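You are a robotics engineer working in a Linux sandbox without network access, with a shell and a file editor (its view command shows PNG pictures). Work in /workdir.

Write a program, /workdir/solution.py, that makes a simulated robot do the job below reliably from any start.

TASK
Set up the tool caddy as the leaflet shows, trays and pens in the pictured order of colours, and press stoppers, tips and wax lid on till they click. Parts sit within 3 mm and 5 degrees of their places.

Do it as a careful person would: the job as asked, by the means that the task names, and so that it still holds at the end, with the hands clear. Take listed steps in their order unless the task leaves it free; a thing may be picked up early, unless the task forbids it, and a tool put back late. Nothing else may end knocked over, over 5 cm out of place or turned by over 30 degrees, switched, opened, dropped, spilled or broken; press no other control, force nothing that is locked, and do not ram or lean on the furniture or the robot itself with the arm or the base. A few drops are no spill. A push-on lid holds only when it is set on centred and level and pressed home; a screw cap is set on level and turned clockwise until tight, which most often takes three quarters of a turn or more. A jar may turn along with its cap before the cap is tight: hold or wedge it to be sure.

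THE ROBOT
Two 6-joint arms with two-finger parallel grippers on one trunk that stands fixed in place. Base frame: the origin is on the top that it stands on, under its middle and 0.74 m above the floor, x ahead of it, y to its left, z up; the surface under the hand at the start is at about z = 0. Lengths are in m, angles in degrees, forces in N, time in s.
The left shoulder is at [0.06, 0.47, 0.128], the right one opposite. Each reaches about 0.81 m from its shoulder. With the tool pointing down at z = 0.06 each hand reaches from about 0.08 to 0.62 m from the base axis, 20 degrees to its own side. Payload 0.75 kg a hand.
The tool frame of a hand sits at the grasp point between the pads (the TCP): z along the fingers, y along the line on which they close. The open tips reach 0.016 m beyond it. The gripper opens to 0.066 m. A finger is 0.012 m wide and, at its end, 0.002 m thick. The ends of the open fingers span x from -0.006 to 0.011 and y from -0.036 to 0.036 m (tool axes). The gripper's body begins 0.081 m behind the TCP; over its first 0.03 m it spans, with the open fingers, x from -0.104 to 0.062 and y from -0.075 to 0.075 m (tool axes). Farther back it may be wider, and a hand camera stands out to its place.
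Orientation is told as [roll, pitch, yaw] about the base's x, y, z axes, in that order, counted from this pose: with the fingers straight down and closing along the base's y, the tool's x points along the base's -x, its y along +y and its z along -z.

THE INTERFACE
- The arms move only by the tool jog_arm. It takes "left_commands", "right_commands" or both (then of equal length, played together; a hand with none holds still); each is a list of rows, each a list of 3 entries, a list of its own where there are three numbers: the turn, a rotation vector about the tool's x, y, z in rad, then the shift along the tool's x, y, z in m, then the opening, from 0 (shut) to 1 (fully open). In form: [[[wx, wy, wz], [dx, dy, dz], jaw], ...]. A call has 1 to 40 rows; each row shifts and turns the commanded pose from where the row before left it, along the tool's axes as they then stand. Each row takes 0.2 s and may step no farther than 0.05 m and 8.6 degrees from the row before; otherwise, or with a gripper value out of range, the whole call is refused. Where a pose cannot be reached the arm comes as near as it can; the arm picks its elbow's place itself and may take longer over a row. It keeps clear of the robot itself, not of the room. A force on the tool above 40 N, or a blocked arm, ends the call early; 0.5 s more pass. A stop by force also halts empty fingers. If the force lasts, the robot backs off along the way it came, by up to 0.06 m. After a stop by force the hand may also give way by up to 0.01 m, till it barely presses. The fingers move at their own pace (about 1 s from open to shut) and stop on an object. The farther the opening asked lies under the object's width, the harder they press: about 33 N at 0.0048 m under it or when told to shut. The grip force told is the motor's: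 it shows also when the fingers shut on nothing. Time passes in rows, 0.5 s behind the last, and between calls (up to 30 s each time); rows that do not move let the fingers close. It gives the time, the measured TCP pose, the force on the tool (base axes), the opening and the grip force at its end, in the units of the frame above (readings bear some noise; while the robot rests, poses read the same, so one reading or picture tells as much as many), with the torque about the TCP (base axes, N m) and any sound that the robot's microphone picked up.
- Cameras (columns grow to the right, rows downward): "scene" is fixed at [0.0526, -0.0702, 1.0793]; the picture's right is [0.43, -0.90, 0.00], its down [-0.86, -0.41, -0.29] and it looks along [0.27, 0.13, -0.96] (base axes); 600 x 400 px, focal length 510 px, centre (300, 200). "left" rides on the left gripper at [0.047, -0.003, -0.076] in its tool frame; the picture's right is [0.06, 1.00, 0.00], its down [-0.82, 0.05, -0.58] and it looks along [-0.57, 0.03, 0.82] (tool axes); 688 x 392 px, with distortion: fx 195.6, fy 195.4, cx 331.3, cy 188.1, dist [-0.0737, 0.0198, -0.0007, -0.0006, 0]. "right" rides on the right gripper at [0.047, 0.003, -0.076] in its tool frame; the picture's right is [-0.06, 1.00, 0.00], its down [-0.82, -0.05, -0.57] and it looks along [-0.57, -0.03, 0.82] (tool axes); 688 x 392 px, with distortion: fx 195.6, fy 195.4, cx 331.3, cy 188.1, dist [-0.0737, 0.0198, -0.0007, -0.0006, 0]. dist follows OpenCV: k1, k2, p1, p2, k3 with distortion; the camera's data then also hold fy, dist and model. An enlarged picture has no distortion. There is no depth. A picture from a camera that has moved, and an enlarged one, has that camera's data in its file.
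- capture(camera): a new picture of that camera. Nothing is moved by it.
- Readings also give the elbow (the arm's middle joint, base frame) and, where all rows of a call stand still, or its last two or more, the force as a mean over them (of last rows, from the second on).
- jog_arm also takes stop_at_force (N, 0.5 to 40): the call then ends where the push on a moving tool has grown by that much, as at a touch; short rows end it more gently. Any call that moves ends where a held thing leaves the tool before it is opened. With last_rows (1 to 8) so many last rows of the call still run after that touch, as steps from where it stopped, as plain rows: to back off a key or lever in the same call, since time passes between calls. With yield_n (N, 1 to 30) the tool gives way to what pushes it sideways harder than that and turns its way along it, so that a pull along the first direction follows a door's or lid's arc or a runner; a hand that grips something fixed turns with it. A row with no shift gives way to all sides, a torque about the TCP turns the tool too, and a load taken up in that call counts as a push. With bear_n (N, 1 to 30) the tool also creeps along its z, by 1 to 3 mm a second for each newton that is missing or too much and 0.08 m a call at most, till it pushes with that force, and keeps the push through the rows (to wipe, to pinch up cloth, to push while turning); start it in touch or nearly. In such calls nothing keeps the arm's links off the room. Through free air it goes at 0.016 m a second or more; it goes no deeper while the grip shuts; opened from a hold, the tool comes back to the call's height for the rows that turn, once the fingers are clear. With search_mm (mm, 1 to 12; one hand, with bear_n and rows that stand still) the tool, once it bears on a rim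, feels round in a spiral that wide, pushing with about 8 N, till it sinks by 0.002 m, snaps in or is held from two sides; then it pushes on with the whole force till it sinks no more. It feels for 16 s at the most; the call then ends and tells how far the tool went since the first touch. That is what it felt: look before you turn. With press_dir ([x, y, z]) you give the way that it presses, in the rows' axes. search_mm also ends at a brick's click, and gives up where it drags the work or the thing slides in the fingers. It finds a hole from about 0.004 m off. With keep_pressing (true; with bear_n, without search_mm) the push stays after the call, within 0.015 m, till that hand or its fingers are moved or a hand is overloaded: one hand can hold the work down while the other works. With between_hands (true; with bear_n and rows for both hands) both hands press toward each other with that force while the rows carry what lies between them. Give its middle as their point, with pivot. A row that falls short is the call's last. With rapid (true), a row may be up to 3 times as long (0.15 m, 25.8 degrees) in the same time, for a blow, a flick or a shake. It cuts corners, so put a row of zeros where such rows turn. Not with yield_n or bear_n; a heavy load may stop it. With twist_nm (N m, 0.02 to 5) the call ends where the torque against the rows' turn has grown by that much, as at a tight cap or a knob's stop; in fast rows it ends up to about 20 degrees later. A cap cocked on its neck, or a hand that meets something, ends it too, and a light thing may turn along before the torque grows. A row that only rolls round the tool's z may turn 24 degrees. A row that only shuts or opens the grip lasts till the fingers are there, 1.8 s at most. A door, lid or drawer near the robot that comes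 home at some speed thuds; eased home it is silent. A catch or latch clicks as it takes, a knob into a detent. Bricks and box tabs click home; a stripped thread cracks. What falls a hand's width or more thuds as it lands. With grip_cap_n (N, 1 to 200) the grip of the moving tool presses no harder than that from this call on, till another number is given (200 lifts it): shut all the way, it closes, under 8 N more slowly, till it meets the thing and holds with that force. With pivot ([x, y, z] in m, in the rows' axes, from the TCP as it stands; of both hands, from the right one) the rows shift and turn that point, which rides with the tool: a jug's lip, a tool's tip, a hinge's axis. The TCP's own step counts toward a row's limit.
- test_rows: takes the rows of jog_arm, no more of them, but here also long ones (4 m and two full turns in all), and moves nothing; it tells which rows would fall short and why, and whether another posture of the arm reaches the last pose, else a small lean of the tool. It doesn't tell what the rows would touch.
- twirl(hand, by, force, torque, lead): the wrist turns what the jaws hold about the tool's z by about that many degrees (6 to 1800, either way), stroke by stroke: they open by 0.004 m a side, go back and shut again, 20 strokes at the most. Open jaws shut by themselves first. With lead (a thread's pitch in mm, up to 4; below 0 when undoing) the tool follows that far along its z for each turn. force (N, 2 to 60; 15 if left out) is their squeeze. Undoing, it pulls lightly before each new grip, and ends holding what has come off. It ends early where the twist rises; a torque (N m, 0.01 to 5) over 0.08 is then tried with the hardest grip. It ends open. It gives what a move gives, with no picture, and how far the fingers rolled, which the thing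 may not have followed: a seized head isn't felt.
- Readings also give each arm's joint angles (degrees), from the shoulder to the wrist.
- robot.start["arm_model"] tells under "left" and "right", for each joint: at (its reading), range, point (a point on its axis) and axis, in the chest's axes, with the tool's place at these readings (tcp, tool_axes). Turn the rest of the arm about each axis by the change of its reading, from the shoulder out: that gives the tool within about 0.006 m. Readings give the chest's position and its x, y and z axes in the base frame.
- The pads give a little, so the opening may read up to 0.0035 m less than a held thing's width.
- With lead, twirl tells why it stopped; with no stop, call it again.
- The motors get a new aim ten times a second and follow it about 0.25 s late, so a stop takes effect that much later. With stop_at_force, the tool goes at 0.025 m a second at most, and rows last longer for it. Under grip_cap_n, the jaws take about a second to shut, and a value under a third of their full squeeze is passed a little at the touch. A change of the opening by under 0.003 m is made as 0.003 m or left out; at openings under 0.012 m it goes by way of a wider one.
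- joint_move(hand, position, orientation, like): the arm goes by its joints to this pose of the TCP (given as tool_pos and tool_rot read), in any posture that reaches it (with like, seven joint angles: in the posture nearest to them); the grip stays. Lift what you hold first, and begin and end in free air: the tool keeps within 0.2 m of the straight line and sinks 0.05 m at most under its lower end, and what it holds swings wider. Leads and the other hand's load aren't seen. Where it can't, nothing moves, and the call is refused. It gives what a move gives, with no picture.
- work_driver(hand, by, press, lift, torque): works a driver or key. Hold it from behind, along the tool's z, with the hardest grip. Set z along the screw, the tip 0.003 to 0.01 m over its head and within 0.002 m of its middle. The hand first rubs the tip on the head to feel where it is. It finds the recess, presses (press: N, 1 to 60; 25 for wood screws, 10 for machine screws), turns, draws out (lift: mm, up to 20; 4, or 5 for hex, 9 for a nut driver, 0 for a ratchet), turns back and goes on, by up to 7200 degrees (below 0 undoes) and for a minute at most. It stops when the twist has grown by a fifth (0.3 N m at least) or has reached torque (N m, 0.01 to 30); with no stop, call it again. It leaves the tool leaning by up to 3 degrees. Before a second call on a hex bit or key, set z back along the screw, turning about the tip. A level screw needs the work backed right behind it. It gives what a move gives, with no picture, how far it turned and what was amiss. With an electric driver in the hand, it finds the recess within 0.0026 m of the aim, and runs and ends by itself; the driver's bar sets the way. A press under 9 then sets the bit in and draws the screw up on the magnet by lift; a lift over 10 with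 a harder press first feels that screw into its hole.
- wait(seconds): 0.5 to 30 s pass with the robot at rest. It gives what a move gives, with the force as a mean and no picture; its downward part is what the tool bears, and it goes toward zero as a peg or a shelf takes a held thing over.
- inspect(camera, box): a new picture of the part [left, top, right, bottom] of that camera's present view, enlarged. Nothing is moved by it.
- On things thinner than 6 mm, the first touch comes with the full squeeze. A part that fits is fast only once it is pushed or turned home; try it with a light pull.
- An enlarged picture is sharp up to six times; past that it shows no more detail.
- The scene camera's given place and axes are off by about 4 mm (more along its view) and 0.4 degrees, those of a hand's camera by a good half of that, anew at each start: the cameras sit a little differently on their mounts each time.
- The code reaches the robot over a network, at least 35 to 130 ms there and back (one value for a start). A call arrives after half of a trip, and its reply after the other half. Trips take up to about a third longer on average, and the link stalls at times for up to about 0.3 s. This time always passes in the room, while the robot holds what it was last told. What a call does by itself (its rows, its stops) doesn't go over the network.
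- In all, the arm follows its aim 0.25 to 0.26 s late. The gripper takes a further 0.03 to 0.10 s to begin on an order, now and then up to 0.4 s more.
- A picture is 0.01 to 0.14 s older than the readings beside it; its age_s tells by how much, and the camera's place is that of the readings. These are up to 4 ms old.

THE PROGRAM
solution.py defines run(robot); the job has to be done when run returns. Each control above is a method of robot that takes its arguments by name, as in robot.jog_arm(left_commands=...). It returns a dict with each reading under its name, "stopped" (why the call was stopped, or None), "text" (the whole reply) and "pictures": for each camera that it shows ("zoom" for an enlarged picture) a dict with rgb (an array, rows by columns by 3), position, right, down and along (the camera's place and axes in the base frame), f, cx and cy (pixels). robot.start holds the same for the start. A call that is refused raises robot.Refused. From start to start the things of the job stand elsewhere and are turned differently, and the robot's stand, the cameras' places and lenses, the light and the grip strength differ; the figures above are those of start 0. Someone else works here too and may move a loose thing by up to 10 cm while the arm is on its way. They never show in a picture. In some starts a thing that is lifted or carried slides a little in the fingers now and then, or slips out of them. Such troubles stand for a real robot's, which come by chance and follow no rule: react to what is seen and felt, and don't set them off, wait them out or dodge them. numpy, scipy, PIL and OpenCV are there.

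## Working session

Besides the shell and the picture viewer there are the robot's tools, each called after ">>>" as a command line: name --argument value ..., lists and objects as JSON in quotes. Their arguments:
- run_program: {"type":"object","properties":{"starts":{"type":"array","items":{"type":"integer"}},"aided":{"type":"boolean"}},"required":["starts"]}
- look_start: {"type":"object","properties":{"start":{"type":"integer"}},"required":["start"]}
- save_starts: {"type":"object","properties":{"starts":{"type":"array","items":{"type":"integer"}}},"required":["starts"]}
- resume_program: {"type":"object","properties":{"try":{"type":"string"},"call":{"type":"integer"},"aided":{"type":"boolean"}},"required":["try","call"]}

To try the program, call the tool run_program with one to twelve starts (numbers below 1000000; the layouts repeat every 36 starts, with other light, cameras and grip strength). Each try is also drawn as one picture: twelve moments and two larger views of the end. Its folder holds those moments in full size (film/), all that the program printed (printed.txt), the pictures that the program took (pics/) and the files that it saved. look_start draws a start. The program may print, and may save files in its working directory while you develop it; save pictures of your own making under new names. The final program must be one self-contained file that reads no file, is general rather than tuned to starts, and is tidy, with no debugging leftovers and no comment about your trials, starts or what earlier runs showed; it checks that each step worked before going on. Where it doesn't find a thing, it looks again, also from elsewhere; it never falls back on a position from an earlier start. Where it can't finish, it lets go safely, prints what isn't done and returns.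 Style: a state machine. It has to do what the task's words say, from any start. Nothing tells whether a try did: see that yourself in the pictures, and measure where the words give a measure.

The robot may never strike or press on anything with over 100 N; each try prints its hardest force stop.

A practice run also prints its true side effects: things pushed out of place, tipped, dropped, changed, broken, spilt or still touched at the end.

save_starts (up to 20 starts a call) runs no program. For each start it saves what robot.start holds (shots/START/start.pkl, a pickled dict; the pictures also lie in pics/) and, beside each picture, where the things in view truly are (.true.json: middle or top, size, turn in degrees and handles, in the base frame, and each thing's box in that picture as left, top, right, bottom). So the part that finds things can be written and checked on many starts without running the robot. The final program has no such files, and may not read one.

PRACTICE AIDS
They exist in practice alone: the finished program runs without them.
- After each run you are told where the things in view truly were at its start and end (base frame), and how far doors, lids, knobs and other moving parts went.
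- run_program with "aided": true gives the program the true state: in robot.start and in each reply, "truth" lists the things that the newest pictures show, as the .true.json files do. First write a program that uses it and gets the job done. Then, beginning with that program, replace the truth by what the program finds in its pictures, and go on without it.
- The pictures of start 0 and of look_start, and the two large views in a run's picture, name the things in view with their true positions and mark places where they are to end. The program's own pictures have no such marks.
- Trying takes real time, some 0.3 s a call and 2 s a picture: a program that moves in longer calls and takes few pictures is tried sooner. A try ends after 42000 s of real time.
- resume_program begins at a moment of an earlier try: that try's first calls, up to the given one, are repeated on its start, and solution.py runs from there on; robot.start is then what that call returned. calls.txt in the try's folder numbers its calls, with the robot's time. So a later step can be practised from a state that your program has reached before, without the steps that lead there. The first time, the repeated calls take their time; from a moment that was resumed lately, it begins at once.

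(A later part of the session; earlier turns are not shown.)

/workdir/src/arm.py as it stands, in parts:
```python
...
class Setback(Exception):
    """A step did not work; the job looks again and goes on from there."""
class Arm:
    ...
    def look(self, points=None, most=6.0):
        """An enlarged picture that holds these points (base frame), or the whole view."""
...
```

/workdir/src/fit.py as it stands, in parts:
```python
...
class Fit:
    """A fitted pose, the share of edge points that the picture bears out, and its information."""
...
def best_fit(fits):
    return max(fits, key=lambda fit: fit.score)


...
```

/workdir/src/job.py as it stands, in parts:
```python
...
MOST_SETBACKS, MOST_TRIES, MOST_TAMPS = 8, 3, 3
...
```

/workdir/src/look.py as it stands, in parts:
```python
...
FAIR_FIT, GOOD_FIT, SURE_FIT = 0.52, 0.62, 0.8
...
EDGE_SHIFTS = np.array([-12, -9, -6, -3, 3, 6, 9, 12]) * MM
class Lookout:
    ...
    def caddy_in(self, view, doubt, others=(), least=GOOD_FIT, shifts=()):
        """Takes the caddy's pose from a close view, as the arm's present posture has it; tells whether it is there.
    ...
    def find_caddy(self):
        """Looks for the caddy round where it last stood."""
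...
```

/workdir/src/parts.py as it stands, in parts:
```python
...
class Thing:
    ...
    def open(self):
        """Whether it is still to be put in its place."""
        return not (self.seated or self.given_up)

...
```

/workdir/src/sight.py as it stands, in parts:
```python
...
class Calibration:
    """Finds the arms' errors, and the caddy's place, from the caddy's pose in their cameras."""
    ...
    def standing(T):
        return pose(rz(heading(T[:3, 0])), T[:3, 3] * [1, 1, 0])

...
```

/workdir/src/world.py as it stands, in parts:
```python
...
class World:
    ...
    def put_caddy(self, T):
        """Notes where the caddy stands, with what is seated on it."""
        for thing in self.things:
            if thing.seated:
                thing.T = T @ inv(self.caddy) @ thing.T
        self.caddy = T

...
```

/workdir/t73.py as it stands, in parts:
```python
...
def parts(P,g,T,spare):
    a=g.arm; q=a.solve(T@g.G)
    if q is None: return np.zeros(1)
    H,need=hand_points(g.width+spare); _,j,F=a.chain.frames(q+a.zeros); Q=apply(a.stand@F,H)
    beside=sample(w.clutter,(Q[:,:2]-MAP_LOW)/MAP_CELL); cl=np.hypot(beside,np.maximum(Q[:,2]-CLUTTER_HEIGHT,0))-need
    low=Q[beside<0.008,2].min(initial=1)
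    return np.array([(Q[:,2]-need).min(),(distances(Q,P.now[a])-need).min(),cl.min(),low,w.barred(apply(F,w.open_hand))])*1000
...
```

```bash
cd /workdir && cat src/look.py && diff src_bak7/look.py src/look.py; diff src_bak7/job.py src/job.py; cat stub.py devrun.py build.py
```

```text
from plan import *

# ------------------------------------------------------------ looking about

SWEEP = [(0.2, 0.06), (0.27, 0.25), (0.38, 0.43), (0.45, 0.61)]
LANES = [(0.33, -0.25), (0.52, -0.42), (0.17, -0.12), (0.42, -0.33)]
FAIR_FIT, GOOD_FIT, SURE_FIT = 0.52, 0.62, 0.8
GOOD_MERIT, SURE_MERIT = 1.55, 1.87
EDGE_SHIFTS = np.array([-12, -9, -6, -3, 3, 6, 9, 12]) * MM


class Lookout:
    """Takes the hand cameras where they can see, and keeps the world up to date."""

    def __init__(self, world):
        self.world, self.arms = world, world.arms
        self.calibration = Calibration(self.arms)
        self.sweeps, self.refuted = 0, []

    def sweep(self):
        """Pictures of the whole table from high above; each sweep stands a little elsewhere."""
        views, lanes = [], LANES[self.sweeps % len(LANES)]
        self.sweeps += 1
        for arm, y in zip(self.arms, np.add(lanes, self.world.middle)):
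            for eye, target in SWEEP:
                q = arm.solve(arm.aimed([eye, y, 0.39], [target, y, 0], X))
                if self.world.reach(arm, q, None if arm.thing else FULL_OPENING):
                    views += [arm.zoom([left, 0, left + 260, 148]) for left in (20, 214, 408)]
            if arm.grey is None:
                arm.grey = table_grey([v for v in views if v.arm is arm])
        return views

    def watch(self, target, distance, tilts, skip=(), facing=None, used=None, arms=None):
        """Takes a camera to where it sees the target, and gives that arm.

        It prefers a short way, a view against facing, and one unlike those in used, to which it is added.
        """
        options = []
        for arm in arms or [a for a in self.arms if a.thing] or self.arms:
            found, roomy = self.world.vantages(arm, target, distance, tilts, skip, 0.07)
            for q, way in found:
                cost = np.abs(q - arm.q) @ [0.4, 0.3, 0.3, 0.1, 0.1, 0.06] + 0.3 * strain(arm, arm.tool(q))
                cost += sum(max(0, way @ other - 0.9) * 20 for other in used or ())
                options.append((cost if facing is None else cost - 4 * way @ facing, arm, q, way, roomy))
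        for _, arm, q, way, roomy in sorted(options, key=lambda o: o[0]):
            if roomy(q) and self.world.reach(arm, q):
                if used is not None:
                    used.append(way)
                return arm
        raise Setback("no camera can get a view there")

    # The caddy

    def rough_caddies(self, views):
        """Where each arm's views of a sweep show the caddy, the surest first."""
        found = [caddy_guess([v for v in views if v.arm is arm], (0.05, -0.5), (0.65, 0.6)) for arm in self.arms]
        found = [T for score, T in sorted(found, key=lambda f: -f[0]) if score > 0.45]
        if not found:
            raise Setback("the caddy is not in sight")
        return found

    def calibrate(self, arm, distances, lowest, count):
        """Looks at the caddy from postures that differ as much as they can, and learns the arm's errors."""
        world, calibration = self.world, self.calibration
        options = []
        for distance in distances:
            found, roomy = world.vantages(arm, apply(world.caddy, [0, 0, 0.04]), distance, (0, 15, 30, 45), (), lowest)
            options += [q for q, _ in found]
        known = [q for a, q, *_ in calibration.sightings if a is arm]
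        chosen = []
        while options and len(chosen) < count:
            apart = (np.array(options)[:, None] - (known + chosen or [arm.q])) * [2, 2, 1, 1, 1, 0.5]
            q = options.pop(int(np.argmax(np.linalg.norm(apart, axis=2).min(1))))
            if roomy(q):
                chosen.append(q)
        for q in sorted(chosen, key=lambda q: q[5] * (1 if arm.q[5] < 0 else -1)):
            if not world.reach(arm, q):
                continue
            view = arm.look(apply(world.caddy, CADDY.corners * [1.25, 1.35, 1]))
            mask = cover(view, [block_corners(b) for b in world.fixtures()[-1:]]) | finger_mask(view)
            fit = fit_caddy(view, CADDY.group, world.caddy, 0.02, mask) if calibration.places else Fit(world.caddy)
            if fit.score < SURE_FIT:
                fit = best_fit([fit, seek_caddy(view, CADDY.group, world.caddy, mask)])
            trace_fit("calibrate", view, fit, world.caddy)
            if fit.score > 0.75:
                if not calibration.places or calibration.moved(view, fit):
                    calibration.begin(fit.T)
                calibration.add(view, fit)
                world.caddy = calibration.caddy

    def calibrated(self, least):
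        return all(sum(s[0] is arm for s in self.calibration.sightings) >= least for arm in self.arms)

    def caddy_in(self, view, doubt, others=(), least=GOOD_FIT, shifts=()):
        """Takes the caddy's pose from a close view, as the arm's present posture has it; tells whether it is there.

        A fit may mistake one long edge for the next; shifts are further guesses across these edges.
        """
        world = self.world
        guess, blockers = Calibration.standing(world.caddy), view.held + list(others)
        prior = spread([doubt, doubt, 0.0008], [0.25, 0.25, doubt * 500])
        fit, *beside = (fit_pose([view], world.assembly(), guess @ pose(None, shift * Y), prior,
                                 doubt + 0.002, blockers, [finger_mask(view)]) for shift in (0, *shifts))
        fit = best_fit([fit] + [f for f in beside if f.score > max(fit.score + 0.07, SURE_FIT)])
        trace_fit("caddy", view, fit, world.caddy)
        if fit.score > least:
            world.put_caddy(fit.T)
        return fit.score > least

    def find_caddy(self):
        """Looks for the caddy round where it last stood."""
        world, used = self.world, []
        for distance in (0.34, 0.4, 0.28):
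            arm = self.watch(apply(world.caddy, [0, 0, 0.04]), distance, (0, 15, 30), world.things, used=used)
            view = arm.look(world.caddy[:3, 3] + level(circle(0.24, count=8), 0))
            mask = finger_mask(view) | cover(view, [apply(T, shape.vertices) for shape, T in view.held], 4)
            fit = fit_caddy(view, world.assembly(), world.caddy, 0.012, mask)
            if fit.score < SURE_FIT:
                fit = best_fit([fit, seek_caddy(view, world.assembly(), world.caddy, mask)])
            trace_fit("find caddy", view, fit, world.caddy)
            if fit.score > GOOD_FIT:
                world.put_caddy(Calibration.standing(fit.T))
                return
        raise Setback("the caddy is not in sight")

    # The leaflet

    def find_leaflet(self, views):
        """Finds the leaflet, and the wall behind it, in the views of a sweep."""
        world = self.world
        for view in views:
            view.pose = view.arm.camera(view.q)
        T, score = find_leaflet([v for v in views if v.pose[0, 3] > 0.3])
        trace("leaflet", score, T[:3, 3] * 1000)
        if score < 0.4:
            raise Setback("the leaflet is not in sight")
        world.leaflet = T
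        behind = apply(T, SHEET[1] * Y)[0]
        world.wall = find_wall(views, [world.screen(v) for v in views], behind, world.middle) or behind + 0.03

    def read_orders(self):
        """The colours of the trays and of the pens as the leaflet shows them, from left to right."""
        leaflet, used = self.world.leaflet, []
        row = apply(leaflet, on_sheet([(40, 200), (385, 200), (385, 297), (40, 297)]))
        best = {TRAY: (None, 0.0), PEN: (None, 0.0)}
        for _ in range(5):
            arm = self.watch(row.mean(0), 0.3, (15, 30, 45, 60), facing=leaflet[:3, 2], used=used)
            view = arm.look(row)
            for kind, drawn in ((TRAY, TRAYS_DRAWN), (PEN, PENS_DRAWN)):
                best[kind] = max(best[kind], read_order(view, leaflet, kind, drawn), key=lambda o: o[1])
            trace("orders", view.number, *best.values())
            if all(sure > 0.8 for _, sure in best.values()):
                break
        if any(sure < 0.2 for _, sure in best.values()):
            raise Setback("the leaflet's colours can't be read")
        return best[TRAY][0], best[PEN][0]

    # The parts

    def find_parts(self, views, least=GOOD_MERIT):
        """Notes where the views of a sweep show the parts whose places aren't known."""
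        world = self.world
        missing = [t for t in world.things if t.T is None]
        for kind, colour in sorted(dict.fromkeys((t.kind, t.colour) for t in missing), key=lambda k: k[1] == "white"):
            masks = [world.screen(v) for v in views]
            for rests in (kind.rests[:1], kind.rests):
                things = [t for t in missing if (t.kind, t.colour) == (kind, colour) and t.T is None]
                fits = [f for v, mask in zip(views, masks) if things for f in sightings(v, kind, colour, mask, rests)]
                for fit in fits:
                    fit.middle = apply(fit.T, kind.middle)
                    fit.merit -= 0.2 * sum(k is kind and np.linalg.norm(fit.middle - m) < 0.02 for k, m in self.refuted)
                for fit in sorted(fits, key=lambda f: -f.merit):
                    taken = any(t.kind is kind and t.T is not None and np.linalg.norm(fit.middle - t.middle) < 0.02
                                for t in world.things)
                    if things and fit.merit > least and world.in_area(fit.middle) and not taken:
                        trace("found", kind.name, colour, fit.merit, fit.middle * 1000)
                        world.put(things.pop(0), fit.T)

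    def examine(self, thing):
        """Takes close looks at a loose part till its pose is plain; if it has gone, wider ones round its place."""
        world, kind = self.world, thing.kind
        size, misses, used = np.linalg.norm(kind.half), 0, []
        for _ in range(6):
            distance, within = (0.3, 0.16) if misses else (0.15 + size, 0.02)
            middle = thing.middle
            arm = self.watch(middle + 0.012 * Z, distance, (0, 15, 30), [thing], used=used)
            view = arm.look(middle + level(circle(size + within, count=8), 0))
            mask = world.screen(view, [thing])
            fits = sightings(view, kind, thing.colour, mask, kind.rests, middle, within)
            stayed = judged(view, kind, fit_resting(view, kind, thing.T, 0.003, mask), 0.7, mask)
            fit = max(fits + [stayed] * (stayed.score > 0.75), key=lambda f: f.merit, default=None)
            trace("examine", thing.name, view.number, *[f"{f.merit:.2f}/{f.lead:.2f}" for f in fits + [stayed]])
            if fit and fit.merit > GOOD_MERIT:
                trace_fit("examine " + thing.name, view, fit, thing.T)
                same_way_up = abs(fit.T[2, 2] - thing.T[2, 2]) < 0.5
                world.put(thing, fit.T)
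                if not misses and same_way_up and fit.lead > 0.04 and fit.score > (0.8, 0.72)[len(used) > 2]:
                    return True
                misses = 0
            else:
                misses += 1
                if misses > 2:
                    break
        self.refuted.append((kind, thing.middle))
        thing.T = None
        return False

    def lying(self, arm, thing):
        """Fits a part that lies under the open hand."""
        view = arm.look(thing.corners(0.008))
        fit = fit_resting(view, thing.kind, thing.T, 0.003, finger_mask(view), self.world.bodies([thing]), 0.0008)
        trace_fit("lying " + thing.name, view, fit, thing.T)
        return fit

    def held(self, arm, doubt=0.0003):
        """Measures the hold on a part, which is known to within doubt unless it has slid; tells whether it was seen."""
        kind = arm.thing.kind
        view = arm.look(apply(arm.tool() @ arm.hold, kind.corners + 0.004 * np.sign(kind.corners - kind.middle)))
        tool, pads = arm.tool(view.q), inv(arm.hold) @ pose(None, FINGER_END)
        fingers = [(finger_shapes(view.opening + 0.003), tool)]

        def swung(angle):
            return tool @ arm.hold @ pads @ pose(ry(angle * RAD)) @ inv(pads)

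        def fit_from(guess, shift, turn, slide=0.0):
            gripped = inv(guess) @ tool @ pose(None, FINGER_END)
            prior = spread([shift, min(shift, 0.001), shift], [min(turn, 2), turn, min(turn, 2)], gripped)
            return fit_pose([view], kind.group, guess, freed(prior, 4 * turn * (kind is TIP)),
                            min(0.003, 0.001 + shift), fingers, slide=slide)

        def slid_part(angles, slides):
            yield from (fit_from(swung(angle), 0.004, 6, slide) for angle in angles for slide in slides)
            yield fit_from(swung(0) @ pose(None, 0.005 * Z), 0.002, 2)

        def slid_pen(angles, least, change=np.eye(4)):
            """A pen's upper end is so near the camera that only a fine search finds it."""
            shifts = lattice((0.011, 0.001, 0.011), 0.0005) @ tool[:3, :3].T
            guesses = likeliest_poses(view, kind.group, [swung(a) @ change for a in angles], shifts, fingers, 5)
            yield from (f for f in (fit_from(guess, 0.002, 2) for guess in guesses) if f.score > least)

        if kind is PEN:
            searches = [(0.9, 0.03, slid_pen(range(-8, 9), 0.75)), (0.86, 0.07, slid_pen(range(-70, 71, 2), 0.86)),
                        (0.82, 0.08, slid_pen(range(-8, 9), 0.86, kind.twins[0]))]
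        else:
            searches = [(0.85, 0.12, slid_part((0, -12, 12, -25, 25), (0, 0.008))),
                        (0.72, 0.12, slid_part(range(-70, 71, 10), (0.006, 0.016)))]
        fit = fit_from(swung(0), doubt, 1500 * doubt)
        trace_fit("held " + arm.thing.name, view, fit, tool @ arm.hold)
        for enough, lead, tries in searches:
            best = best_fit([fit, *tries]) if fit.score < enough else fit
            if best.score > fit.score + lead:
                fit = best
                trace_fit("slid " + arm.thing.name, view, best, tool @ arm.hold)
        if fit.score > FAIR_FIT:
            arm.hold = inv(tool) @ fit.T
        return fit.score > FAIR_FIT

    def host_in(self, view, host):
        """The pose of the part that a held part goes on; as it was last seen, where the held one hides it."""
        prior = spread([0.0006, 0.0006, 0.00002], [1.5, 1.5, 0.1] if host.kind is PEN else 0.6)
        blockers = self.world.bodies([host]) + view.held
        fit = fit_pose([view], host.kind.group, host.T, prior, 0.003, blockers, [finger_mask(view)])
        trace_fit("host " + host.name, view, fit, host.T)
        if sum(map(len, fit.traces)) < 30:
            return host.T
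        if fit.score < FAIR_FIT:
            raise Setback(f"the {host.name} isn't as it should be")
        return fit.T

    def seated_in(self, view, thing):
        """Fits a part at its place on the caddy."""
        aside = 0.002 if thing.kind is TIP else 0.001
        prior = freed(spread([aside, aside, 0.002], 2.5), 10 * (thing.kind is TIP))
        guesses = [thing.T @ pose(rz(turn * RAD)) for turn in ((0, -15, 15) if thing.kind is TIP else (0,))]
        blockers, masks = self.world.bodies([thing]), [finger_mask(view)]
        fit = best_fit(fit_pose([view], thing.kind.group, T, prior, 0.003, blockers, masks) for T in guesses)
        trace_fit("seated " + thing.name, view, fit, thing.kind.nearest(self.world.place_of(thing), fit.T))
        return fit

    def in_place(self, thing):
        """The best fit of a part at its place, from up to three sides."""
        best, used, tilts = Fit(thing.T), [], (30, 45) if thing.kind is TIP else (45, 60)
        while len(used) < 3 and best.score < SURE_FIT:
            arm = self.watch(thing.middle + 0.02 * Z, 0.16, tilts, [thing], used=used)
            view = arm.look(thing.corners(0.025))
            before = self.world.caddy
            self.caddy_in(view, 0.002, [] if thing.seated else [(thing.kind.shape, thing.T)])
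            change = self.world.caddy @ inv(before)
            best.T, thing.T = change @ best.T, thing.T if thing.seated else change @ thing.T
            best = best_fit([best, self.seated_in(view, thing)])
        return best

    def blade(self, tip):
        """How far a seated tip's blade is turned from where it was thought to be, as seen from straight above."""
        arm = self.watch(tip.middle + 0.012 * Z, 0.125, (0, 10, 20, 30), [tip], facing=10 * Z)
        view = arm.look(tip.corners(0.002))
        fit = self.seated_in(view, tip)
        if fit.score < FAIR_FIT:
            raise Setback("its blade can't be made out")
        return blade_turn(view, shifted(tip.T, (apply(fit.T, tip.kind.middle) - tip.middle) * [1, 1, 0]))

    def doubtful(self):
        """The seated parts that two views of the whole caddy don't bear out."""
        world, used = self.world, []
        left = [t for t in world.things if t.seated]
        for _ in range(2):
            middle, front = apply(world.caddy, [0, 0, 0.06]), -world.caddy[:3, 1]
            arm = self.watch(middle, 0.28, (30, 45), world.things, facing=front, used=used)
            view = arm.look(np.vstack([apply(world.caddy, CADDY.corners)] + [t.corners() for t in left]))
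            if not self.caddy_in(view, 0.003):
                self.find_caddy()
                continue
            fits = [(t, self.seated_in(view, t)) for t in left]
            left = [t for t, fit in fits if fit.score < SURE_FIT or gap(fit.T, t.T)[0] > 0.003]
            if not left:
                break
        return left
7c7
< FAIR_FIT, GOOD_FIT = 0.52, 0.62
---
> FAIR_FIT, GOOD_FIT, SURE_FIT = 0.52, 0.62, 0.8
8a9
> EDGE_SHIFTS = np.array([-12, -9, -6, -3, 3, 6, 9, 12]) * MM
81c82
<             if fit.score < 0.8:
---
>             if fit.score < SURE_FIT:
93,94c94,98
<     def caddy_in(self, view, doubt, others=()):
<         """Takes the caddy's pose from a close view, as the arm's present posture has it; tells whether it is there."""
---
>     def caddy_in(self, view, doubt, others=(), least=GOOD_FIT, shifts=()):
>         """Takes the caddy's pose from a close view, as the arm's present posture has it; tells whether it is there.
> 
>         A fit may mistake one long edge for the next; shifts are further guesses across these edges.
>         """
98c102,104
<         fit = fit_pose([view], world.assembly(), guess, prior, doubt + 0.002, blockers, [finger_mask(view)])
---
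>         fit, *beside = (fit_pose([view], world.assembly(), guess @ pose(None, shift * Y), prior,
>                                  doubt + 0.002, blockers, [finger_mask(view)]) for shift in (0, *shifts))
>         fit = best_fit([fit] + [f for f in beside if f.score > max(fit.score + 0.07, SURE_FIT)])
100c106
<         if fit.score > GOOD_FIT:
---
>         if fit.score > least:
102c108
<         return fit.score > GOOD_FIT
---
>         return fit.score > least
112c118
<             if fit.score < 0.8:
---
>             if fit.score < SURE_FIT:
277c283
<         while len(used) < 3 and best.score < 0.8:
---
>         while len(used) < 3 and best.score < SURE_FIT:
308c314
<             left = [t for t, fit in fits if fit.score < 0.8 or gap(fit.T, t.T)[0] > 0.003]
---
>             left = [t for t, fit in fits if fit.score < SURE_FIT or gap(fit.T, t.T)[0] > 0.003]
19c19
<         self.to_seat, self.seat_error = False, np.eye(4)
---
>         self.to_seat, self.sought, self.seat_error = False, False, np.eye(4)
137c137
<         self.tries = self.thing.tamps = 0
---
>         self.tries, self.thing.tamps, self.sought = 0, 0, False
188c188,191
<         seen = lookout.caddy_in(arm.look(apply(world.caddy, CADDY.corners)), 0.003)
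---
>         view = arm.look(apply(world.caddy, CADDY.corners))
>         seen = lookout.caddy_in(view, 0.003, least=GOOD_FIT if self.sought else SURE_FIT, shifts=EDGE_SHIFTS)
>         if not seen and not self.sought:
>             return self.seek
191,196c194
<             before = world.caddy
<             lookout.find_caddy()
<             self.tries += 1
<             if gap(before, world.caddy)[0] > 0.003 or self.tries < 2:
<                 return self.replan
<             raise Setback("its seat can't be seen")
---
>             return self.seek
199a198,206
> 
>     def seek(self):
>         """Looks for the caddy from farther off, since it isn't plainly where it was."""
>         before = self.world.caddy
>         self.tries, self.sought = self.tries + self.sought, True
>         self.lookout.find_caddy()
>         if gap(before, self.world.caddy)[0] < 0.003 and self.tries >= 2:
>             raise Setback("its seat can't be seen")
>         return self.replan
import sys; sys.path.insert(0,'/workdir')
from devrun import run
"""dev harness: traces, checkpoints and resuming"""
import sys,os,pickle,glob,time,traceback,json
sys.path.insert(0,'/workdir/src')
import cv2; cv2.setNumThreads(1)
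import tracing, job as J, parts
from job import *
np.set_printoptions(precision=2,suppress=True,linewidth=200)
class Proxy:
    def __init__(s,robot): s.r=robot; s.Refused=robot.Refused; s.start=robot.start; s.n=0; s.t=robot.start.get('t',0); s.last=robot.start
    def __getattr__(s,name):
        f=getattr(s.r,name)
        def call(**k):
            if name=='jog_arm' and DROP.get('job') is not None:
                r=inject(s,f,k)
                if r is not None: return r
            s.n+=1; r=f(**k)
            if 't' in r and 'left_tool_pos' in r: s.t=r['t']; s.last=r; s.moved=s.n
            if r.get('truth'): tracing.ON['truth']=r['truth']
            return r
        return call
DROP={}
def inject(s,f,k):
    job=DROP['job']; arm=job.arm; rows=k.get(arm.name+'_commands')
    if not rows or not arm.thing or len(rows)<3: return None
    n=max(1,int(len(rows)*DROP['rng'].uniform(0.15,0.95))); T=arm.tool()
    at=[]
    for w,d,_ in rows: T=nudged(T,np.r_[d,w]); at.append(apply(T@arm.hold,arm.thing.kind.middle))
    over=lambda p:distances(np.array([[p[0],p[1],0.01]]),job.world.caddy_blocks())[0]<0.03+arm.thing.kind.half.max()
    if not DROP.get('anywhere'):
        while n>0 and over(at[n-1]): n-=1
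    DROP['job']=None
    if n==0: return None
    key=arm.name+'_commands'; f(**{key:rows[:n]}); f(**{key:[[[0,0,0],[0,0,0],min(1,(arm.width+0.014)/0.066)]]}); r=dict(f(**{key:[[[0,0,0],[0,0,0],rows[0][2]]]})); s.n+=3; s.t=r['t']
    tracing.log('    INJECTED drop of',arm.thing.name,'at',(at[n-1]*1000).round(),'row',n,'of',len(rows)); DROP['done'].add(arm.thing.name)
    r['stopped']='injected slip'; return r
NAMED={k:v for k,v in vars(parts).items() if isinstance(v,Kind)}
class Out(pickle.Pickler):
    def persistent_id(s,o):
        if isinstance(o,Proxy): return 'robot'
        if isinstance(o,Kind): return [k for k,v in NAMED.items() if v is o][0]
class In(pickle.Unpickler):
    robot=None
    def persistent_load(s,i): return s.robot if i=='robot' else NAMED[i]
def save(job,state,p):
    os.makedirs('states',exist_ok=True)
    for v in job.views or []: v.cache={}
    job.world.hands={}
    for a in job.arms: a.reply={k:v for k,v in a.reply.items() if k!='pictures'}
    Out(open(f'states/{p.n:04d}_{state.__name__}.pkl','wb')).dump((job,state.__name__,p.n,tracing.ON['n']))
def load(path,robot=None):
    u=In(open(path,'rb')); u.robot=robot; return u.load()
def run(robot):
    tracing.ON['print']=True; p=Proxy(robot); t0=time.time(); conf=json.load(open('/workdir/conf.json'))
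    if conf.get('resume') and robot.start.get('t',1)>0:
        job,name,p.n,tracing.ON['n']=load(conf['resume'],p); state=getattr(job,conf.get('state') or name)
        if conf.get("exec"): exec(conf["exec"],dict(globals(),job=job,p=p))
    else: job=Job(p); state=job.start
    if conf.get('leans'):
        import plan; plan.LEANS=conf['leans']
    if conf.get('weak'):
        whole=J.Job.drive_home; full=J.PUSHES
        def weak(self,forces):
            return whole(self,forces if self.thing.seated or self.tries>0 else tuple(f for f in full if f<=conf['weak']))
        J.Job.drive_home=weak
    while state:
        save(job,state,p)
        tracing.log(f'[{p.n} t={p.t:.0f} cpu={time.process_time():.0f}] {state.__name__} {job.thing.name if job.thing and state.__name__ in ("locate","insert","check") else ""}')
        if conf.get('stop') and eval(conf['stop']): break
        if conf.get('shift') and state.__name__=='carry' and not job.sought:
            J.SURE_FIT=1.0 if job.thing.kind in (PEN,TIP) else 0.8
            if job.thing.kind not in (PEN,TIP) and job.tries==0:
                rg=np.random.default_rng(p.n); a=rg.uniform(0,6.3); d=rg.uniform(0.005,conf['shift'])*np.array([np.cos(a),np.sin(a),0])
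                job.world.put_caddy(job.world.caddy@pose(rz(rg.normal(0,2)*RAD),d)); tracing.log('    INJECTED caddy shift',d*1000)
        if conf.get('drop'):
            DROP.setdefault('rng',np.random.default_rng(int(abs(robot.start['left_wrist_force'][1]*1000+robot.start['pictures']['scene']['position'][0]*1e5)))); DROP.setdefault('done',set()); DROP['anywhere']=conf.get('anywhere')
            DROP['job']=job if state.__name__=='carry' and job.thing.name not in DROP['done'] and DROP['rng'].random()<conf['drop'] else None
        try: state=state()
        except Exception as why:
            tracing.log('    SETBACK',job.thing and job.thing.name,why,'at',' < '.join(f'{f.name}:{f.lineno}' for f in traceback.extract_tb(why.__traceback__)[:0:-1]),f'call {p.n}')
            Out(open(f'states/{p.n:04d}_setback.pk','wb')).dump((job,'setback',p.n,tracing.ON['n']))
            if not isinstance(why,(Setback,robot.Refused)): tracing.log(traceback.format_exc()); break
            state=job.setback(why)
            if conf.get('halt') and eval(conf['halt']): break
    job.report()
import re,sys
HEAD='''"""Sets up the tool caddy as its leaflet shows.

The hand cameras find the caddy, the leaflet and the parts by fitting models of their edges, and the
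caddy also serves to calibrate both arms. A state machine (Job) then takes the parts in the leaflet's
order: trays, stoppers, wax pot, lid, pens, tips. It measures each hold and each seat before a part goes
in, presses till it hears the click, looks at the result, and after a setback looks again and goes on.

Lengths are in m and angles in rad unless marked; poses are 4 x 4 matrices in the base frame.
"""
'''
out=[]
for name in 'geom fit parts arm sight world plan look job'.split():
    lines=[l for l in open(f'src/{name}.py').read().split('\n') if not re.match(r'from \w+ import \*',l) and not re.match(r'\s*trace(_fit|_view|_sound|_move|_call)?\(',l)]
    out.append('\n'.join(lines).strip('\n'))
text=HEAD+'\n\n\n'.join(out)+'\n'
compile(text,'solution.py','exec')
open(sys.argv[1] if len(sys.argv)>1 else 'solution.py','w').write(text)
print(len(text.split('\n')),'lines;',sum(len(l)>120 for l in text.split('\n')),'over 120')
```

```bash
cd /workdir && cat > e1.py <<'EOF'
def sub(path, old, new):
    s=open(path).read(); assert s.count(old)==1,(path,old,s.count(old)); open(path,'w').write(s.replace(old,new))
sub('src/look.py','''        world, used = self.world, []
        for distance in (0.34, 0.4, 0.28):''','''        world, used, best = self.world, [], Fit(self.world.caddy)
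        for distance in (0.34, 0.4, 0.28):''')
sub('src/look.py','''            if fit.score > GOOD_FIT:
                world.put_caddy(Calibration.standing(fit.T))
                return
        raise Setback("the caddy is not in sight")
''','''            best = best_fit([best, fit])
            if best.score > SURE_FIT:
                break
        if best.score < GOOD_FIT:
            raise Setback("the caddy is not in sight")
        world.put_caddy(Calibration.standing(best.T))
''')
sub('src/look.py','''        for _ in range(2):
            middle, front''','''        for least in (SURE_FIT, GOOD_FIT):
            middle, front''')
sub('src/look.py','''            if not self.caddy_in(view, 0.003):
                self.find_caddy()''','''            if not self.caddy_in(view, 0.003, least=least, shifts=EDGE_SHIFTS):
                self.find_caddy()''')
sub('src/job.py','self.to_seat, self.sought, self.seat_error = False, False, np.eye(4)','self.to_seat, self.seat_error = False, np.eye(4)')
sub('src/job.py','self.tries, self.thing.tamps, self.sought = 0, 0, False','self.tries = self.thing.tamps = 0')
sub('src/job.py','least=GOOD_FIT if self.sought else SURE_FIT','least=GOOD_FIT if thing.sought else SURE_FIT')
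sub('src/job.py','if not seen and not self.sought:','if not seen and not thing.sought:')
sub('src/job.py','''        """Looks for the caddy from farther off, since it isn't plainly where it was."""
        before = self.world.caddy
        self.tries, self.sought = self.tries + self.sought, True
        self.lookout.find_caddy()
''','''        """Looks from farther off for a caddy that isn't plainly in place; a tray would hide it, so it is put down."""
        thing, before = self.thing, self.world.caddy
        if thing.kind is TRAY:
            self.tries, thing.sought = max(self.tries, MOST_TRIES), True
            return self.replan
        self.lookout.find_caddy()
        self.tries, thing.sought = self.tries + thing.sought, True
''')
EOF
python e1.py; grep -n "class Thing" -A32 src/*.py; grep -n "class Fit" -A14 src/fit.py; grep -n "def put_caddy" -A12 src/world.py; grep -n "def choose" -A45 src/plan.py
```

```text
src/parts.py:156:class Thing:
src/parts.py-157-    """One part: where it is (None if not known), and its seat on the caddy or on its host."""
src/parts.py-158-
src/parts.py-159-    def __init__(self, kind, colour, seat, host=None):
src/parts.py-160-        self.kind, self.colour, self.seat, self.host = kind, colour, seat, host
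src/parts.py-161-        self.T = None
src/parts.py-162-        self.seated = self.clicked = self.given_up = False
src/parts.py-163-        self.setbacks = self.moves = self.tamps = self.turns = 0
src/parts.py-164-        self.askew, self.tried = 0.0, []
src/parts.py-165-
src/parts.py-166-    @property
src/parts.py-167-    def open(self):
src/parts.py-168-        """Whether it is still to be put in its place."""
src/parts.py-169-        return not (self.seated or self.given_up)
src/parts.py-170-
src/parts.py-171-    @property
src/parts.py-172-    def loose(self):
src/parts.py-173-        """Whether it is still to click."""
src/parts.py-174-        return self.kind.catch > 0 and not self.clicked
src/parts.py-175-
src/parts.py-176-    @property
src/parts.py-177-    def name(self):
src/parts.py-178-        if self.host:
src/parts.py-179-            return f"{self.kind.name} of the {self.host.name}"
src/parts.py-180-        return f"{self.colour} {self.kind.name}" if len(self.kind.colours) > 1 else self.kind.name
src/parts.py-181-
src/parts.py-182-    @property
src/parts.py-183-    def middle(self):
src/parts.py-184-        return apply(self.T, self.kind.middle)
src/parts.py-185-
src/parts.py-186-    def block(self, T):
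src/parts.py-187-        """The part at a pose as an obstacle: the pose of its box's middle and half its size."""
src/parts.py-188-        return T @ pose(None, self.kind.middle), self.kind.half + 0.002 * (not self.seated)
307:class Fit:
308-    """A fitted pose, the share of edge points that the picture bears out, and its information."""
309-
310-    def __init__(self, T, score=0.0, information=None, traces=()):
311-        self.T, self.score, self.traces = T, score, traces
312-        self.information = np.zeros((6, 6)) if information is None else information
313-
314-
315-def best_fit(fits):
316-    return max(fits, key=lambda fit: fit.score)
317-
318-
319-def fit_pose(views, group, T0, prior, reach, blockers=(), masks=None, slide=0.0):
320-    """Fits rigidly joined shapes to the edges in the views.
321-
255:    def put_caddy(self, T):
256-        """Notes where the caddy stands, with what is seated on it."""
257-        for thing in self.things:
258-            if thing.seated:
259-                thing.T = T @ inv(self.caddy) @ thing.T
260-        self.caddy = T
261-
262-    def postpone(self, thing):
263-        """Lets the other parts of its kind go first."""
264-        kinds = [t.kind for t in self.things]
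265-        self.things.sort(key=lambda t: (kinds.index(t.kind), t is thing))
266-
267-    def place_of(self, thing):
216:    def choose(self, picks, may_seat=True):
217-        """The grasp, the part's next pose, and whether that is its seat."""
218-        best = direct = self.direct(picks) if may_seat and not self.before else self.NOTHING
219-        ways_up = self.ways_up(picks)
220-        for R in ways_up:
221-            if best[0] > (2.2 if R is ways_up[0] else 10):
222-                best = min(best, self.by_table(picks, R), key=lambda o: o[0])
223-        if best[1] is None:
224-            best = self.nearer(picks, ways_up)
225-        if best[1] is None:
226-            raise Setback("no grasp takes it to its place")
227-        return best[1], best[2], best is direct
```

```bash
cd /workdir && cat > e1.py <<'EOF'
def sub(path, old, new):
    s=open(path).read(); assert s.count(old)==1,(path,old,s.count(old)); open(path,'w').write(s.replace(old,new))
sub('src/parts.py','self.seated = self.clicked = self.given_up = False','self.seated = self.clicked = self.given_up = self.sought = False')
sub('devrun.py',"state.__name__=='carry' and not job.sought:","state.__name__=='carry' and not job.thing.sought:")
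EOF
python e1.py; cat conf.json; cp stub.py solution.py; python build.py built.py; python names.py built.py | grep -v "unused local"
```

```text
{"shift":0.06}
2669 lines; 0 over 120
undefined set()
unused {'run'}
stored only set()
```

>>> run_program --starts '[7279,7353,7316,7390]'

```text
start 7279: the program ran to its end; ended at 1340 s after 847 calls; force stops 0; side effects: none; picture: runs/080_start7279/film.png
truly, at the start (base frame, m): tool caddy middle [0.258, 0.087, 0.017], turned 28.0 degrees; spouted tray middle [0.466, 0.097, 0.009], turned -176.0 degrees; spouted tray middle [0.369, 0.547, 0.009], turned 93.0 degrees; spouted tray middle [0.59, 0.363, 0.009], turned 173.0 degrees; spouted tray middle [0.195, 0.327, 0.009], turned 93.0 degrees; resin pen middle [0.283, -0.238, 0.019], turned -101.0 degrees; resin pen middle [0.301, -0.142, 0.019], turned -101.0 degrees; resin pen middle [0.292, -0.191, 0.019], turned -101.0 degrees; wax pot middle [0.464, -0.075, 0.011], turned -80.0 degrees; spout stopper middle [0.395, 0.284, 0.005], turned -49.0 degrees; spout stopper middle [0.456, 0.256, 0.005], turned -161.0 degrees; spout stopper middle [0.489, 0.384, 0.005], turned -138.0 degrees; spout stopper middle [0.335, 0.425, 0.005], turned 22.0 degrees; placer tip middle [0.477, 0.002, 0.007], turned 58.0 degrees; placer tip middle [0.198, -0.175, 0.007], turned 131.0 degrees; placer tip middle [0.447, -0.163, 0.007], turned 40.0 degrees
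truly, at the end (base frame, m): tool caddy middle [0.257, 0.088, 0.017], turned 27.0 degrees; spouted tray middle [0.184, 0.02, 0.021], turned 27.0 degrees; spouted tray middle [0.241, 0.049, 0.021], turned 27.0 degrees; spouted tray middle [0.298, 0.079, 0.021], turned 27.0 degrees; spouted tray middle [0.355, 0.109, 0.021], turned 27.0 degrees; resin pen middle [0.145, 0.096, 0.068], turned -159.0 degrees; resin pen middle [0.199, 0.123, 0.068], turned -149.0 degrees; resin pen middle [0.252, 0.151, 0.068], turned -174.0 degrees; wax pot middle [0.316, 0.183, 0.023], turned -8.0 degrees; spout stopper middle [0.338, 0.142, 0.029], turned 27.0 degrees; spout stopper middle [0.167, 0.053, 0.029], turned -153.0 degrees; spout stopper middle [0.224, 0.082, 0.029], turned -153.0 degrees; spout stopper middle [0.281, 0.112, 0.029], turned -153.0 degrees; placer tip middle [0.145, 0.096, 0.129], turned 28.0 degrees; placer tip middle [0.198, 0.123, 0.129], turned 28.0 degrees; placer tip middle [0.252, 0.151, 0.129], turned 28.0 degrees
The caddy is set up.

start 7353: the program ran to its end; ended at 1445 s after 900 calls; force stops 0; side effects: none; picture: runs/080_start7353/film.png
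truly, at the start (base frame, m): tool caddy middle [0.25, -0.066, 0.017], turned -172.0 degrees; spouted tray middle [0.346, 0.302, 0.009], turned -71.0 degrees; spouted tray middle [0.461, 0.121, 0.009], turned -9.0 degrees; spouted tray middle [0.495, 0.407, 0.009], turned -119.0 degrees; spouted tray middle [0.304, 0.17, 0.009], turned -91.0 degrees; resin pen middle [0.236, -0.4, 0.019], turned -105.0 degrees; resin pen middle [0.261, -0.306, 0.019], turned -105.0 degrees; resin pen middle [0.248, -0.354, 0.019], turned -105.0 degrees; wax pot middle [0.19, -0.221, 0.011], turned -102.0 degrees; spout stopper middle [0.219, 0.144, 0.005], turned -100.0 degrees; spout stopper middle [0.247, 0.102, 0.005], turned 124.0 degrees; spout stopper middle [0.443, -0.049, 0.005], turned -6.0 degrees; spout stopper middle [0.318, 0.089, 0.005], turned 167.0 degrees; placer tip middle [0.398, 0.162, 0.007], turned -108.0 degrees; placer tip middle [0.477, -0.319, 0.007], turned -151.0 degrees; placer tip middle [0.266, -0.246, 0.007], turned 86.0 degrees
truly, at the end (base frame, m): tool caddy middle [0.203, -0.099, 0.017], turned -176.0 degrees; spouted tray middle [0.297, -0.067, 0.021], turned -177.0 degrees; spouted tray middle [0.232, -0.071, 0.021], turned -176.0 degrees; spouted tray middle [0.169, -0.074, 0.021], turned -176.0 degrees; spouted tray middle [0.106, -0.078, 0.021], turned -176.0 degrees; resin pen middle [0.302, -0.15, 0.068], turned -165.0 degrees; resin pen middle [0.242, -0.154, 0.068], turned -164.0 degrees; resin pen middle [0.182, -0.158, 0.068], turned -169.0 degrees; wax pot middle [0.111, -0.162, 0.023], turned 117.0 degrees; spout stopper middle [0.299, -0.104, 0.029], turned 3.0 degrees; spout stopper middle [0.172, -0.111, 0.029], turned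 -177.0 degrees; spout stopper middle [0.108, -0.115, 0.029], turned -177.0 degrees; spout stopper middle [0.235, -0.108, 0.029], turned 3.0 degrees; placer tip middle [0.302, -0.15, 0.129], turned 3.0 degrees; placer tip middle [0.182, -0.158, 0.129], turned -177.0 degrees; placer tip middle [0.243, -0.154, 0.129], turned 5.0 degrees
white tray: there is no free way
stopper of the pink tray: there is no free way
lid of the wax pot: the caddy is not in sight
tip of the purple pen: it has moved
The caddy is set up.

start 7316: the program ran to its end; ended at 1286 s after 802 calls; force stops 0; side effects: none; picture: runs/080_start7316/film.png
truly, at the start (base frame, m): tool caddy middle [0.28, 0.03, 0.017], turned -90.0 degrees; spouted tray middle [0.128, 0.306, 0.009], turned -104.0 degrees; spouted tray middle [0.331, 0.3, 0.009], turned -123.0 degrees; spouted tray middle [0.29, 0.405, 0.009], turned -92.0 degrees; spouted tray middle [0.109, 0.047, 0.009], turned -151.0 degrees; resin pen middle [0.226, -0.301, 0.019], turned -100.0 degrees; resin pen middle [0.242, -0.205, 0.019], turned -100.0 degrees; resin pen middle [0.234, -0.254, 0.019], turned -100.0 degrees; wax pot middle [0.082, -0.093, 0.011], turned -90.0 degrees; spout stopper middle [0.4, 0.09, 0.005], turned -26.0 degrees; spout stopper middle [0.467, 0.394, 0.005], turned 124.0 degrees; spout stopper middle [0.395, 0.383, 0.005], turned -96.0 degrees; spout stopper middle [0.428, 0.299, 0.005], turned -149.0 degrees; placer tip middle [0.415, 0.022, 0.007], turned -117.0 degrees; placer tip middle [0.398, -0.35, 0.007], turned -138.0 degrees; placer tip middle [0.41, -0.229, 0.007], turned -101.0 degrees
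truly, at the end (base frame, m): tool caddy middle [0.279, 0.03, 0.017], turned -90.0 degrees; spouted tray middle [0.254, 0.126, 0.021], turned -90.0 degrees; spouted tray middle [0.253, 0.062, 0.021], turned -90.0 degrees; spouted tray middle [0.254, -0.002, 0.021], turned -90.0 degrees; spouted tray middle [0.254, -0.066, 0.021], turned -90.0 degrees; resin pen middle [0.337, 0.126, 0.068], turned 111.0 degrees; resin pen middle [0.337, 0.066, 0.068], turned 97.0 degrees; resin pen middle [0.337, 0.006, 0.068], turned 66.0 degrees; wax pot middle [0.337, -0.065, 0.023], turned 176.0 degrees; spout stopper middle [0.291, -0.002, 0.029], turned 90.0 degrees; spout stopper middle [0.291, -0.066, 0.029], turned 90.0 degrees; spout stopper middle [0.29, 0.062, 0.029], turned 90.0 degrees; spout stopper middle [0.291, 0.126, 0.029], turned 90.0 degrees; placer tip middle [0.337, 0.006, 0.129], turned 90.0 degrees; placer tip middle [0.337, 0.066, 0.129], turned -89.0 degrees; placer tip middle [0.337, 0.126, 0.129], turned -90.0 degrees
stopper of the white tray: it has moved
The caddy is set up.

start 7390: the program ran to its end; ended at 1296 s after 836 calls; force stops 0; side effects: none; picture: runs/080_start7390/film.png
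truly, at the start (base frame, m): tool caddy middle [0.365, -0.003, 0.017], turned -100.0 degrees; spouted tray middle [0.52, 0.391, 0.009], turned 59.0 degrees; spouted tray middle [0.371, 0.266, 0.009], turned 75.0 degrees; spouted tray middle [0.395, 0.463, 0.009], turned 127.0 degrees; spouted tray middle [0.178, 0.105, 0.009], turned -51.0 degrees; resin pen middle [0.242, -0.397, 0.019], turned -82.0 degrees; resin pen middle [0.228, -0.3, 0.019], turned -82.0 degrees; resin pen middle [0.235, -0.35, 0.019], turned -82.0 degrees; wax pot middle [0.209, -0.169, 0.011], turned 129.0 degrees; spout stopper middle [0.269, 0.199, 0.005], turned -143.0 degrees; spout stopper middle [0.461, 0.214, 0.005], turned -179.0 degrees; spout stopper middle [0.333, 0.348, 0.005], turned -10.0 degrees; spout stopper middle [0.161, 0.204, 0.005], turned 40.0 degrees; placer tip middle [0.204, -0.064, 0.007], turned 124.0 degrees; placer tip middle [0.29, -0.238, 0.007], turned 49.0 degrees; placer tip middle [0.41, -0.37, 0.007], turned 61.0 degrees
truly, at the end (base frame, m): tool caddy middle [0.365, -0.003, 0.017], turned -100.0 degrees; spouted tray middle [0.357, 0.097, 0.021], turned -100.0 degrees; spouted tray middle [0.345, 0.033, 0.021], turned -100.0 degrees; spouted tray middle [0.333, -0.029, 0.021], turned -100.0 degrees; spouted tray middle [0.323, -0.093, 0.021], turned -101.0 degrees; resin pen middle [0.44, 0.081, 0.068], turned 129.0 degrees; resin pen middle [0.429, 0.022, 0.068], turned 97.0 degrees; resin pen middle [0.418, -0.037, 0.068], turned 58.0 degrees; wax pot middle [0.404, -0.108, 0.023], turned 80.0 degrees; spout stopper middle [0.394, 0.09, 0.029], turned 80.0 degrees; spout stopper middle [0.37, -0.035, 0.029], turned 80.0 degrees; spout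 stopper middle [0.359, -0.1, 0.029], turned 80.0 degrees; spout stopper middle [0.381, 0.026, 0.029], turned 80.0 degrees; placer tip middle [0.418, -0.037, 0.129], turned -98.0 degrees; placer tip middle [0.44, 0.081, 0.129], turned 80.0 degrees; placer tip middle [0.429, 0.022, 0.129], turned -101.0 degrees
The caddy is set up.
```

```bash
cd /workdir && grep -n -E "INJECTED|SETBACK|find caddy|zeros|calibrate|\] (seek|review|set_down|insert)" runs/080_start7353/trace.txt | cut -c1-190 | head -120
```

```text
3:[35 t=33 cpu=1] calibrate 
4:    . fit 025_calibrate 0.89 [-37.0 9.7 -1.5][6.8 4.8 176.4]
5:    . fit 026_calibrate 0.97 [-2.4 5.1 4.1][0.6 0.3 0.3]
6:    . fit 027_calibrate 0.87 [0.4 -1.3 -1.3][-0.4 -0.0 -0.3]
7:    . fit 028_calibrate 0.94 [0.4 -0.4 -0.3][0.0 -0.3 0.1]
8:    . fit 029_calibrate 0.97 [10.2 -16.1 10.7][-1.3 -1.7 0.9]
9:    . fit 030_calibrate 0.97 [-1.2 -5.1 4.1][-0.7 -0.1 0.4]
10:    . fit 031_calibrate 0.93 [-0.2 -1.1 0.3][-0.7 0.1 0.1]
11:    . fit 032_calibrate 0.96 [1.3 1.4 -0.9][0.1 0.2 -0.0]
14:    . fit 033_calibrate 0.96 [-0.0 -0.3 0.5][0.1 0.3 0.0]
15:    . fit 034_calibrate 0.97 [-0.2 -0.9 0.8][-0.0 0.0 -0.0]
16:    . fit 035_calibrate 0.96 [-47.3 -32.9 -0.2][0.0 0.0 -4.7]
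17:    . fit 036_calibrate 0.96 [0.0 0.0 -0.6][-0.0 -0.0 0.2]
18:    . fit 037_calibrate 0.88 [0.6 -1.3 -1.3][-0.6 -0.2 -0.2]
19:    . fit 038_calibrate 0.95 [0.8 1.5 -0.4][0.1 0.1 0.2]
20:    . fit 039_calibrate 0.87 [0.6 -1.8 -2.1][-0.5 0.1 -0.1]
21:    . fit 040_calibrate 0.90 [-1.4 1.0 1.6][0.4 0.2 0.2]
24:    . zeros [-1.1 0.4 0.0 1.4 2.5 -0.9] [0.5 0.1 0.0 1.8 -3.5 -3.1] caddy [205.1 -96.3]
58:    INJECTED caddy shift [-10.86  -9.83   0.  ]
63:[89 t=190 cpu=39] seek 
66:[90 t=190 cpu=41] set_down 
71:[98 t=204 cpu=41] review 
92:[118 t=230 cpu=43] insert green tray
120:    INJECTED caddy shift [-50.44  30.07   0.  ]
122:    SETBACK white tray there is no free way at travel:178 < carry:177 call 143
126:[144 t=266 cpu=46] set_down 
142:    INJECTED caddy shift [-35.15 -12.92   0.  ]
146:[164 t=298 cpu=47] seek 
149:[165 t=298 cpu=49] set_down 
152:[171 t=309 cpu=49] review 
173:[190 t=341 cpu=51] insert white tray
202:    INJECTED caddy shift [ 39.87 -21.21   0.  ]
206:[219 t=385 cpu=53] seek 
209:[220 t=385 cpu=54] set_down 
223:[237 t=413 cpu=54] review 
249:[260 t=449 cpu=62] insert pink tray
277:    INJECTED caddy shift [17.64  4.75  0.  ]
282:[288 t=490 cpu=65] set_down 
297:    INJECTED caddy shift [-50.16 -21.15   0.  ]
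302:[307 t=521 cpu=68] set_down 
320:    INJECTED caddy shift [ 1.26 38.14  0.  ]
324:[327 t=555 cpu=71] seek 
327:[328 t=555 cpu=72] set_down 
332:[336 t=568 cpu=72] review 
357:[359 t=609 cpu=75] insert blue tray
382:    INJECTED caddy shift [-3.63 33.69  0.  ]
386:[385 t=654 cpu=77] seek 
396:[392 t=660 cpu=77] insert stopper of the green tray
428:    INJECTED caddy shift [27.57 -7.94  0.  ]
432:[420 t=705 cpu=79] seek 
442:[427 t=710 cpu=80] insert stopper of the white tray
469:    INJECTED caddy shift [11.07 -8.98  0.  ]
471:    SETBACK stopper of the pink tray there is no free way at travel:178 < carry:177 call 449
475:[450 t=743 cpu=81] set_down 
490:    INJECTED caddy shift [ 9.06 20.18  0.  ]
494:[469 t=780 cpu=83] seek 
504:[476 t=788 cpu=84] insert stopper of the pink tray
535:    INJECTED caddy shift [40.18 -0.23  0.  ]
539:[504 t=834 cpu=86] seek 
549:[511 t=839 cpu=86] insert stopper of the blue tray
582:    INJECTED caddy shift [-32.94  40.78   0.  ]
586:[540 t=882 cpu=88] seek 
595:[547 t=888 cpu=89] insert wax pot
627:    INJECTED caddy shift [ 20.3  -48.21   0.  ]
631:[579 t=936 cpu=92] seek 
635:    SETBACK lid of the wax pot the caddy is not in sight at find_caddy:125 < seek:205 call 585
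643:[589 t=957 cpu=94] seek 
653:[596 t=966 cpu=95] insert lid of the wax pot
681:[620 t=1004 cpu=99] set_down 
701:[639 t=1033 cpu=102] seek 
710:[646 t=1040 cpu=103] insert purple pen
739:[672 t=1084 cpu=107] seek 
748:[679 t=1092 cpu=107] insert orange pen
779:[707 t=1138 cpu=110] seek 
788:[714 t=1149 cpu=111] insert teal pen
807:    SETBACK tip of the purple pen it has moved at take:114 < pick:136 call 731
830:[746 t=1204 cpu=116] seek 
840:[753 t=1213 cpu=117] insert tip of the purple pen
871:[778 t=1250 cpu=119] set_down 
885:[794 t=1280 cpu=123] set_down 
906:[815 t=1318 cpu=128] seek 
916:[822 t=1326 cpu=129] insert tip of the orange pen
979:[872 t=1401 cpu=133] seek 
989:[879 t=1407 cpu=134] insert tip of the teal pen
1010:[894 t=1428 cpu=135] review 
```

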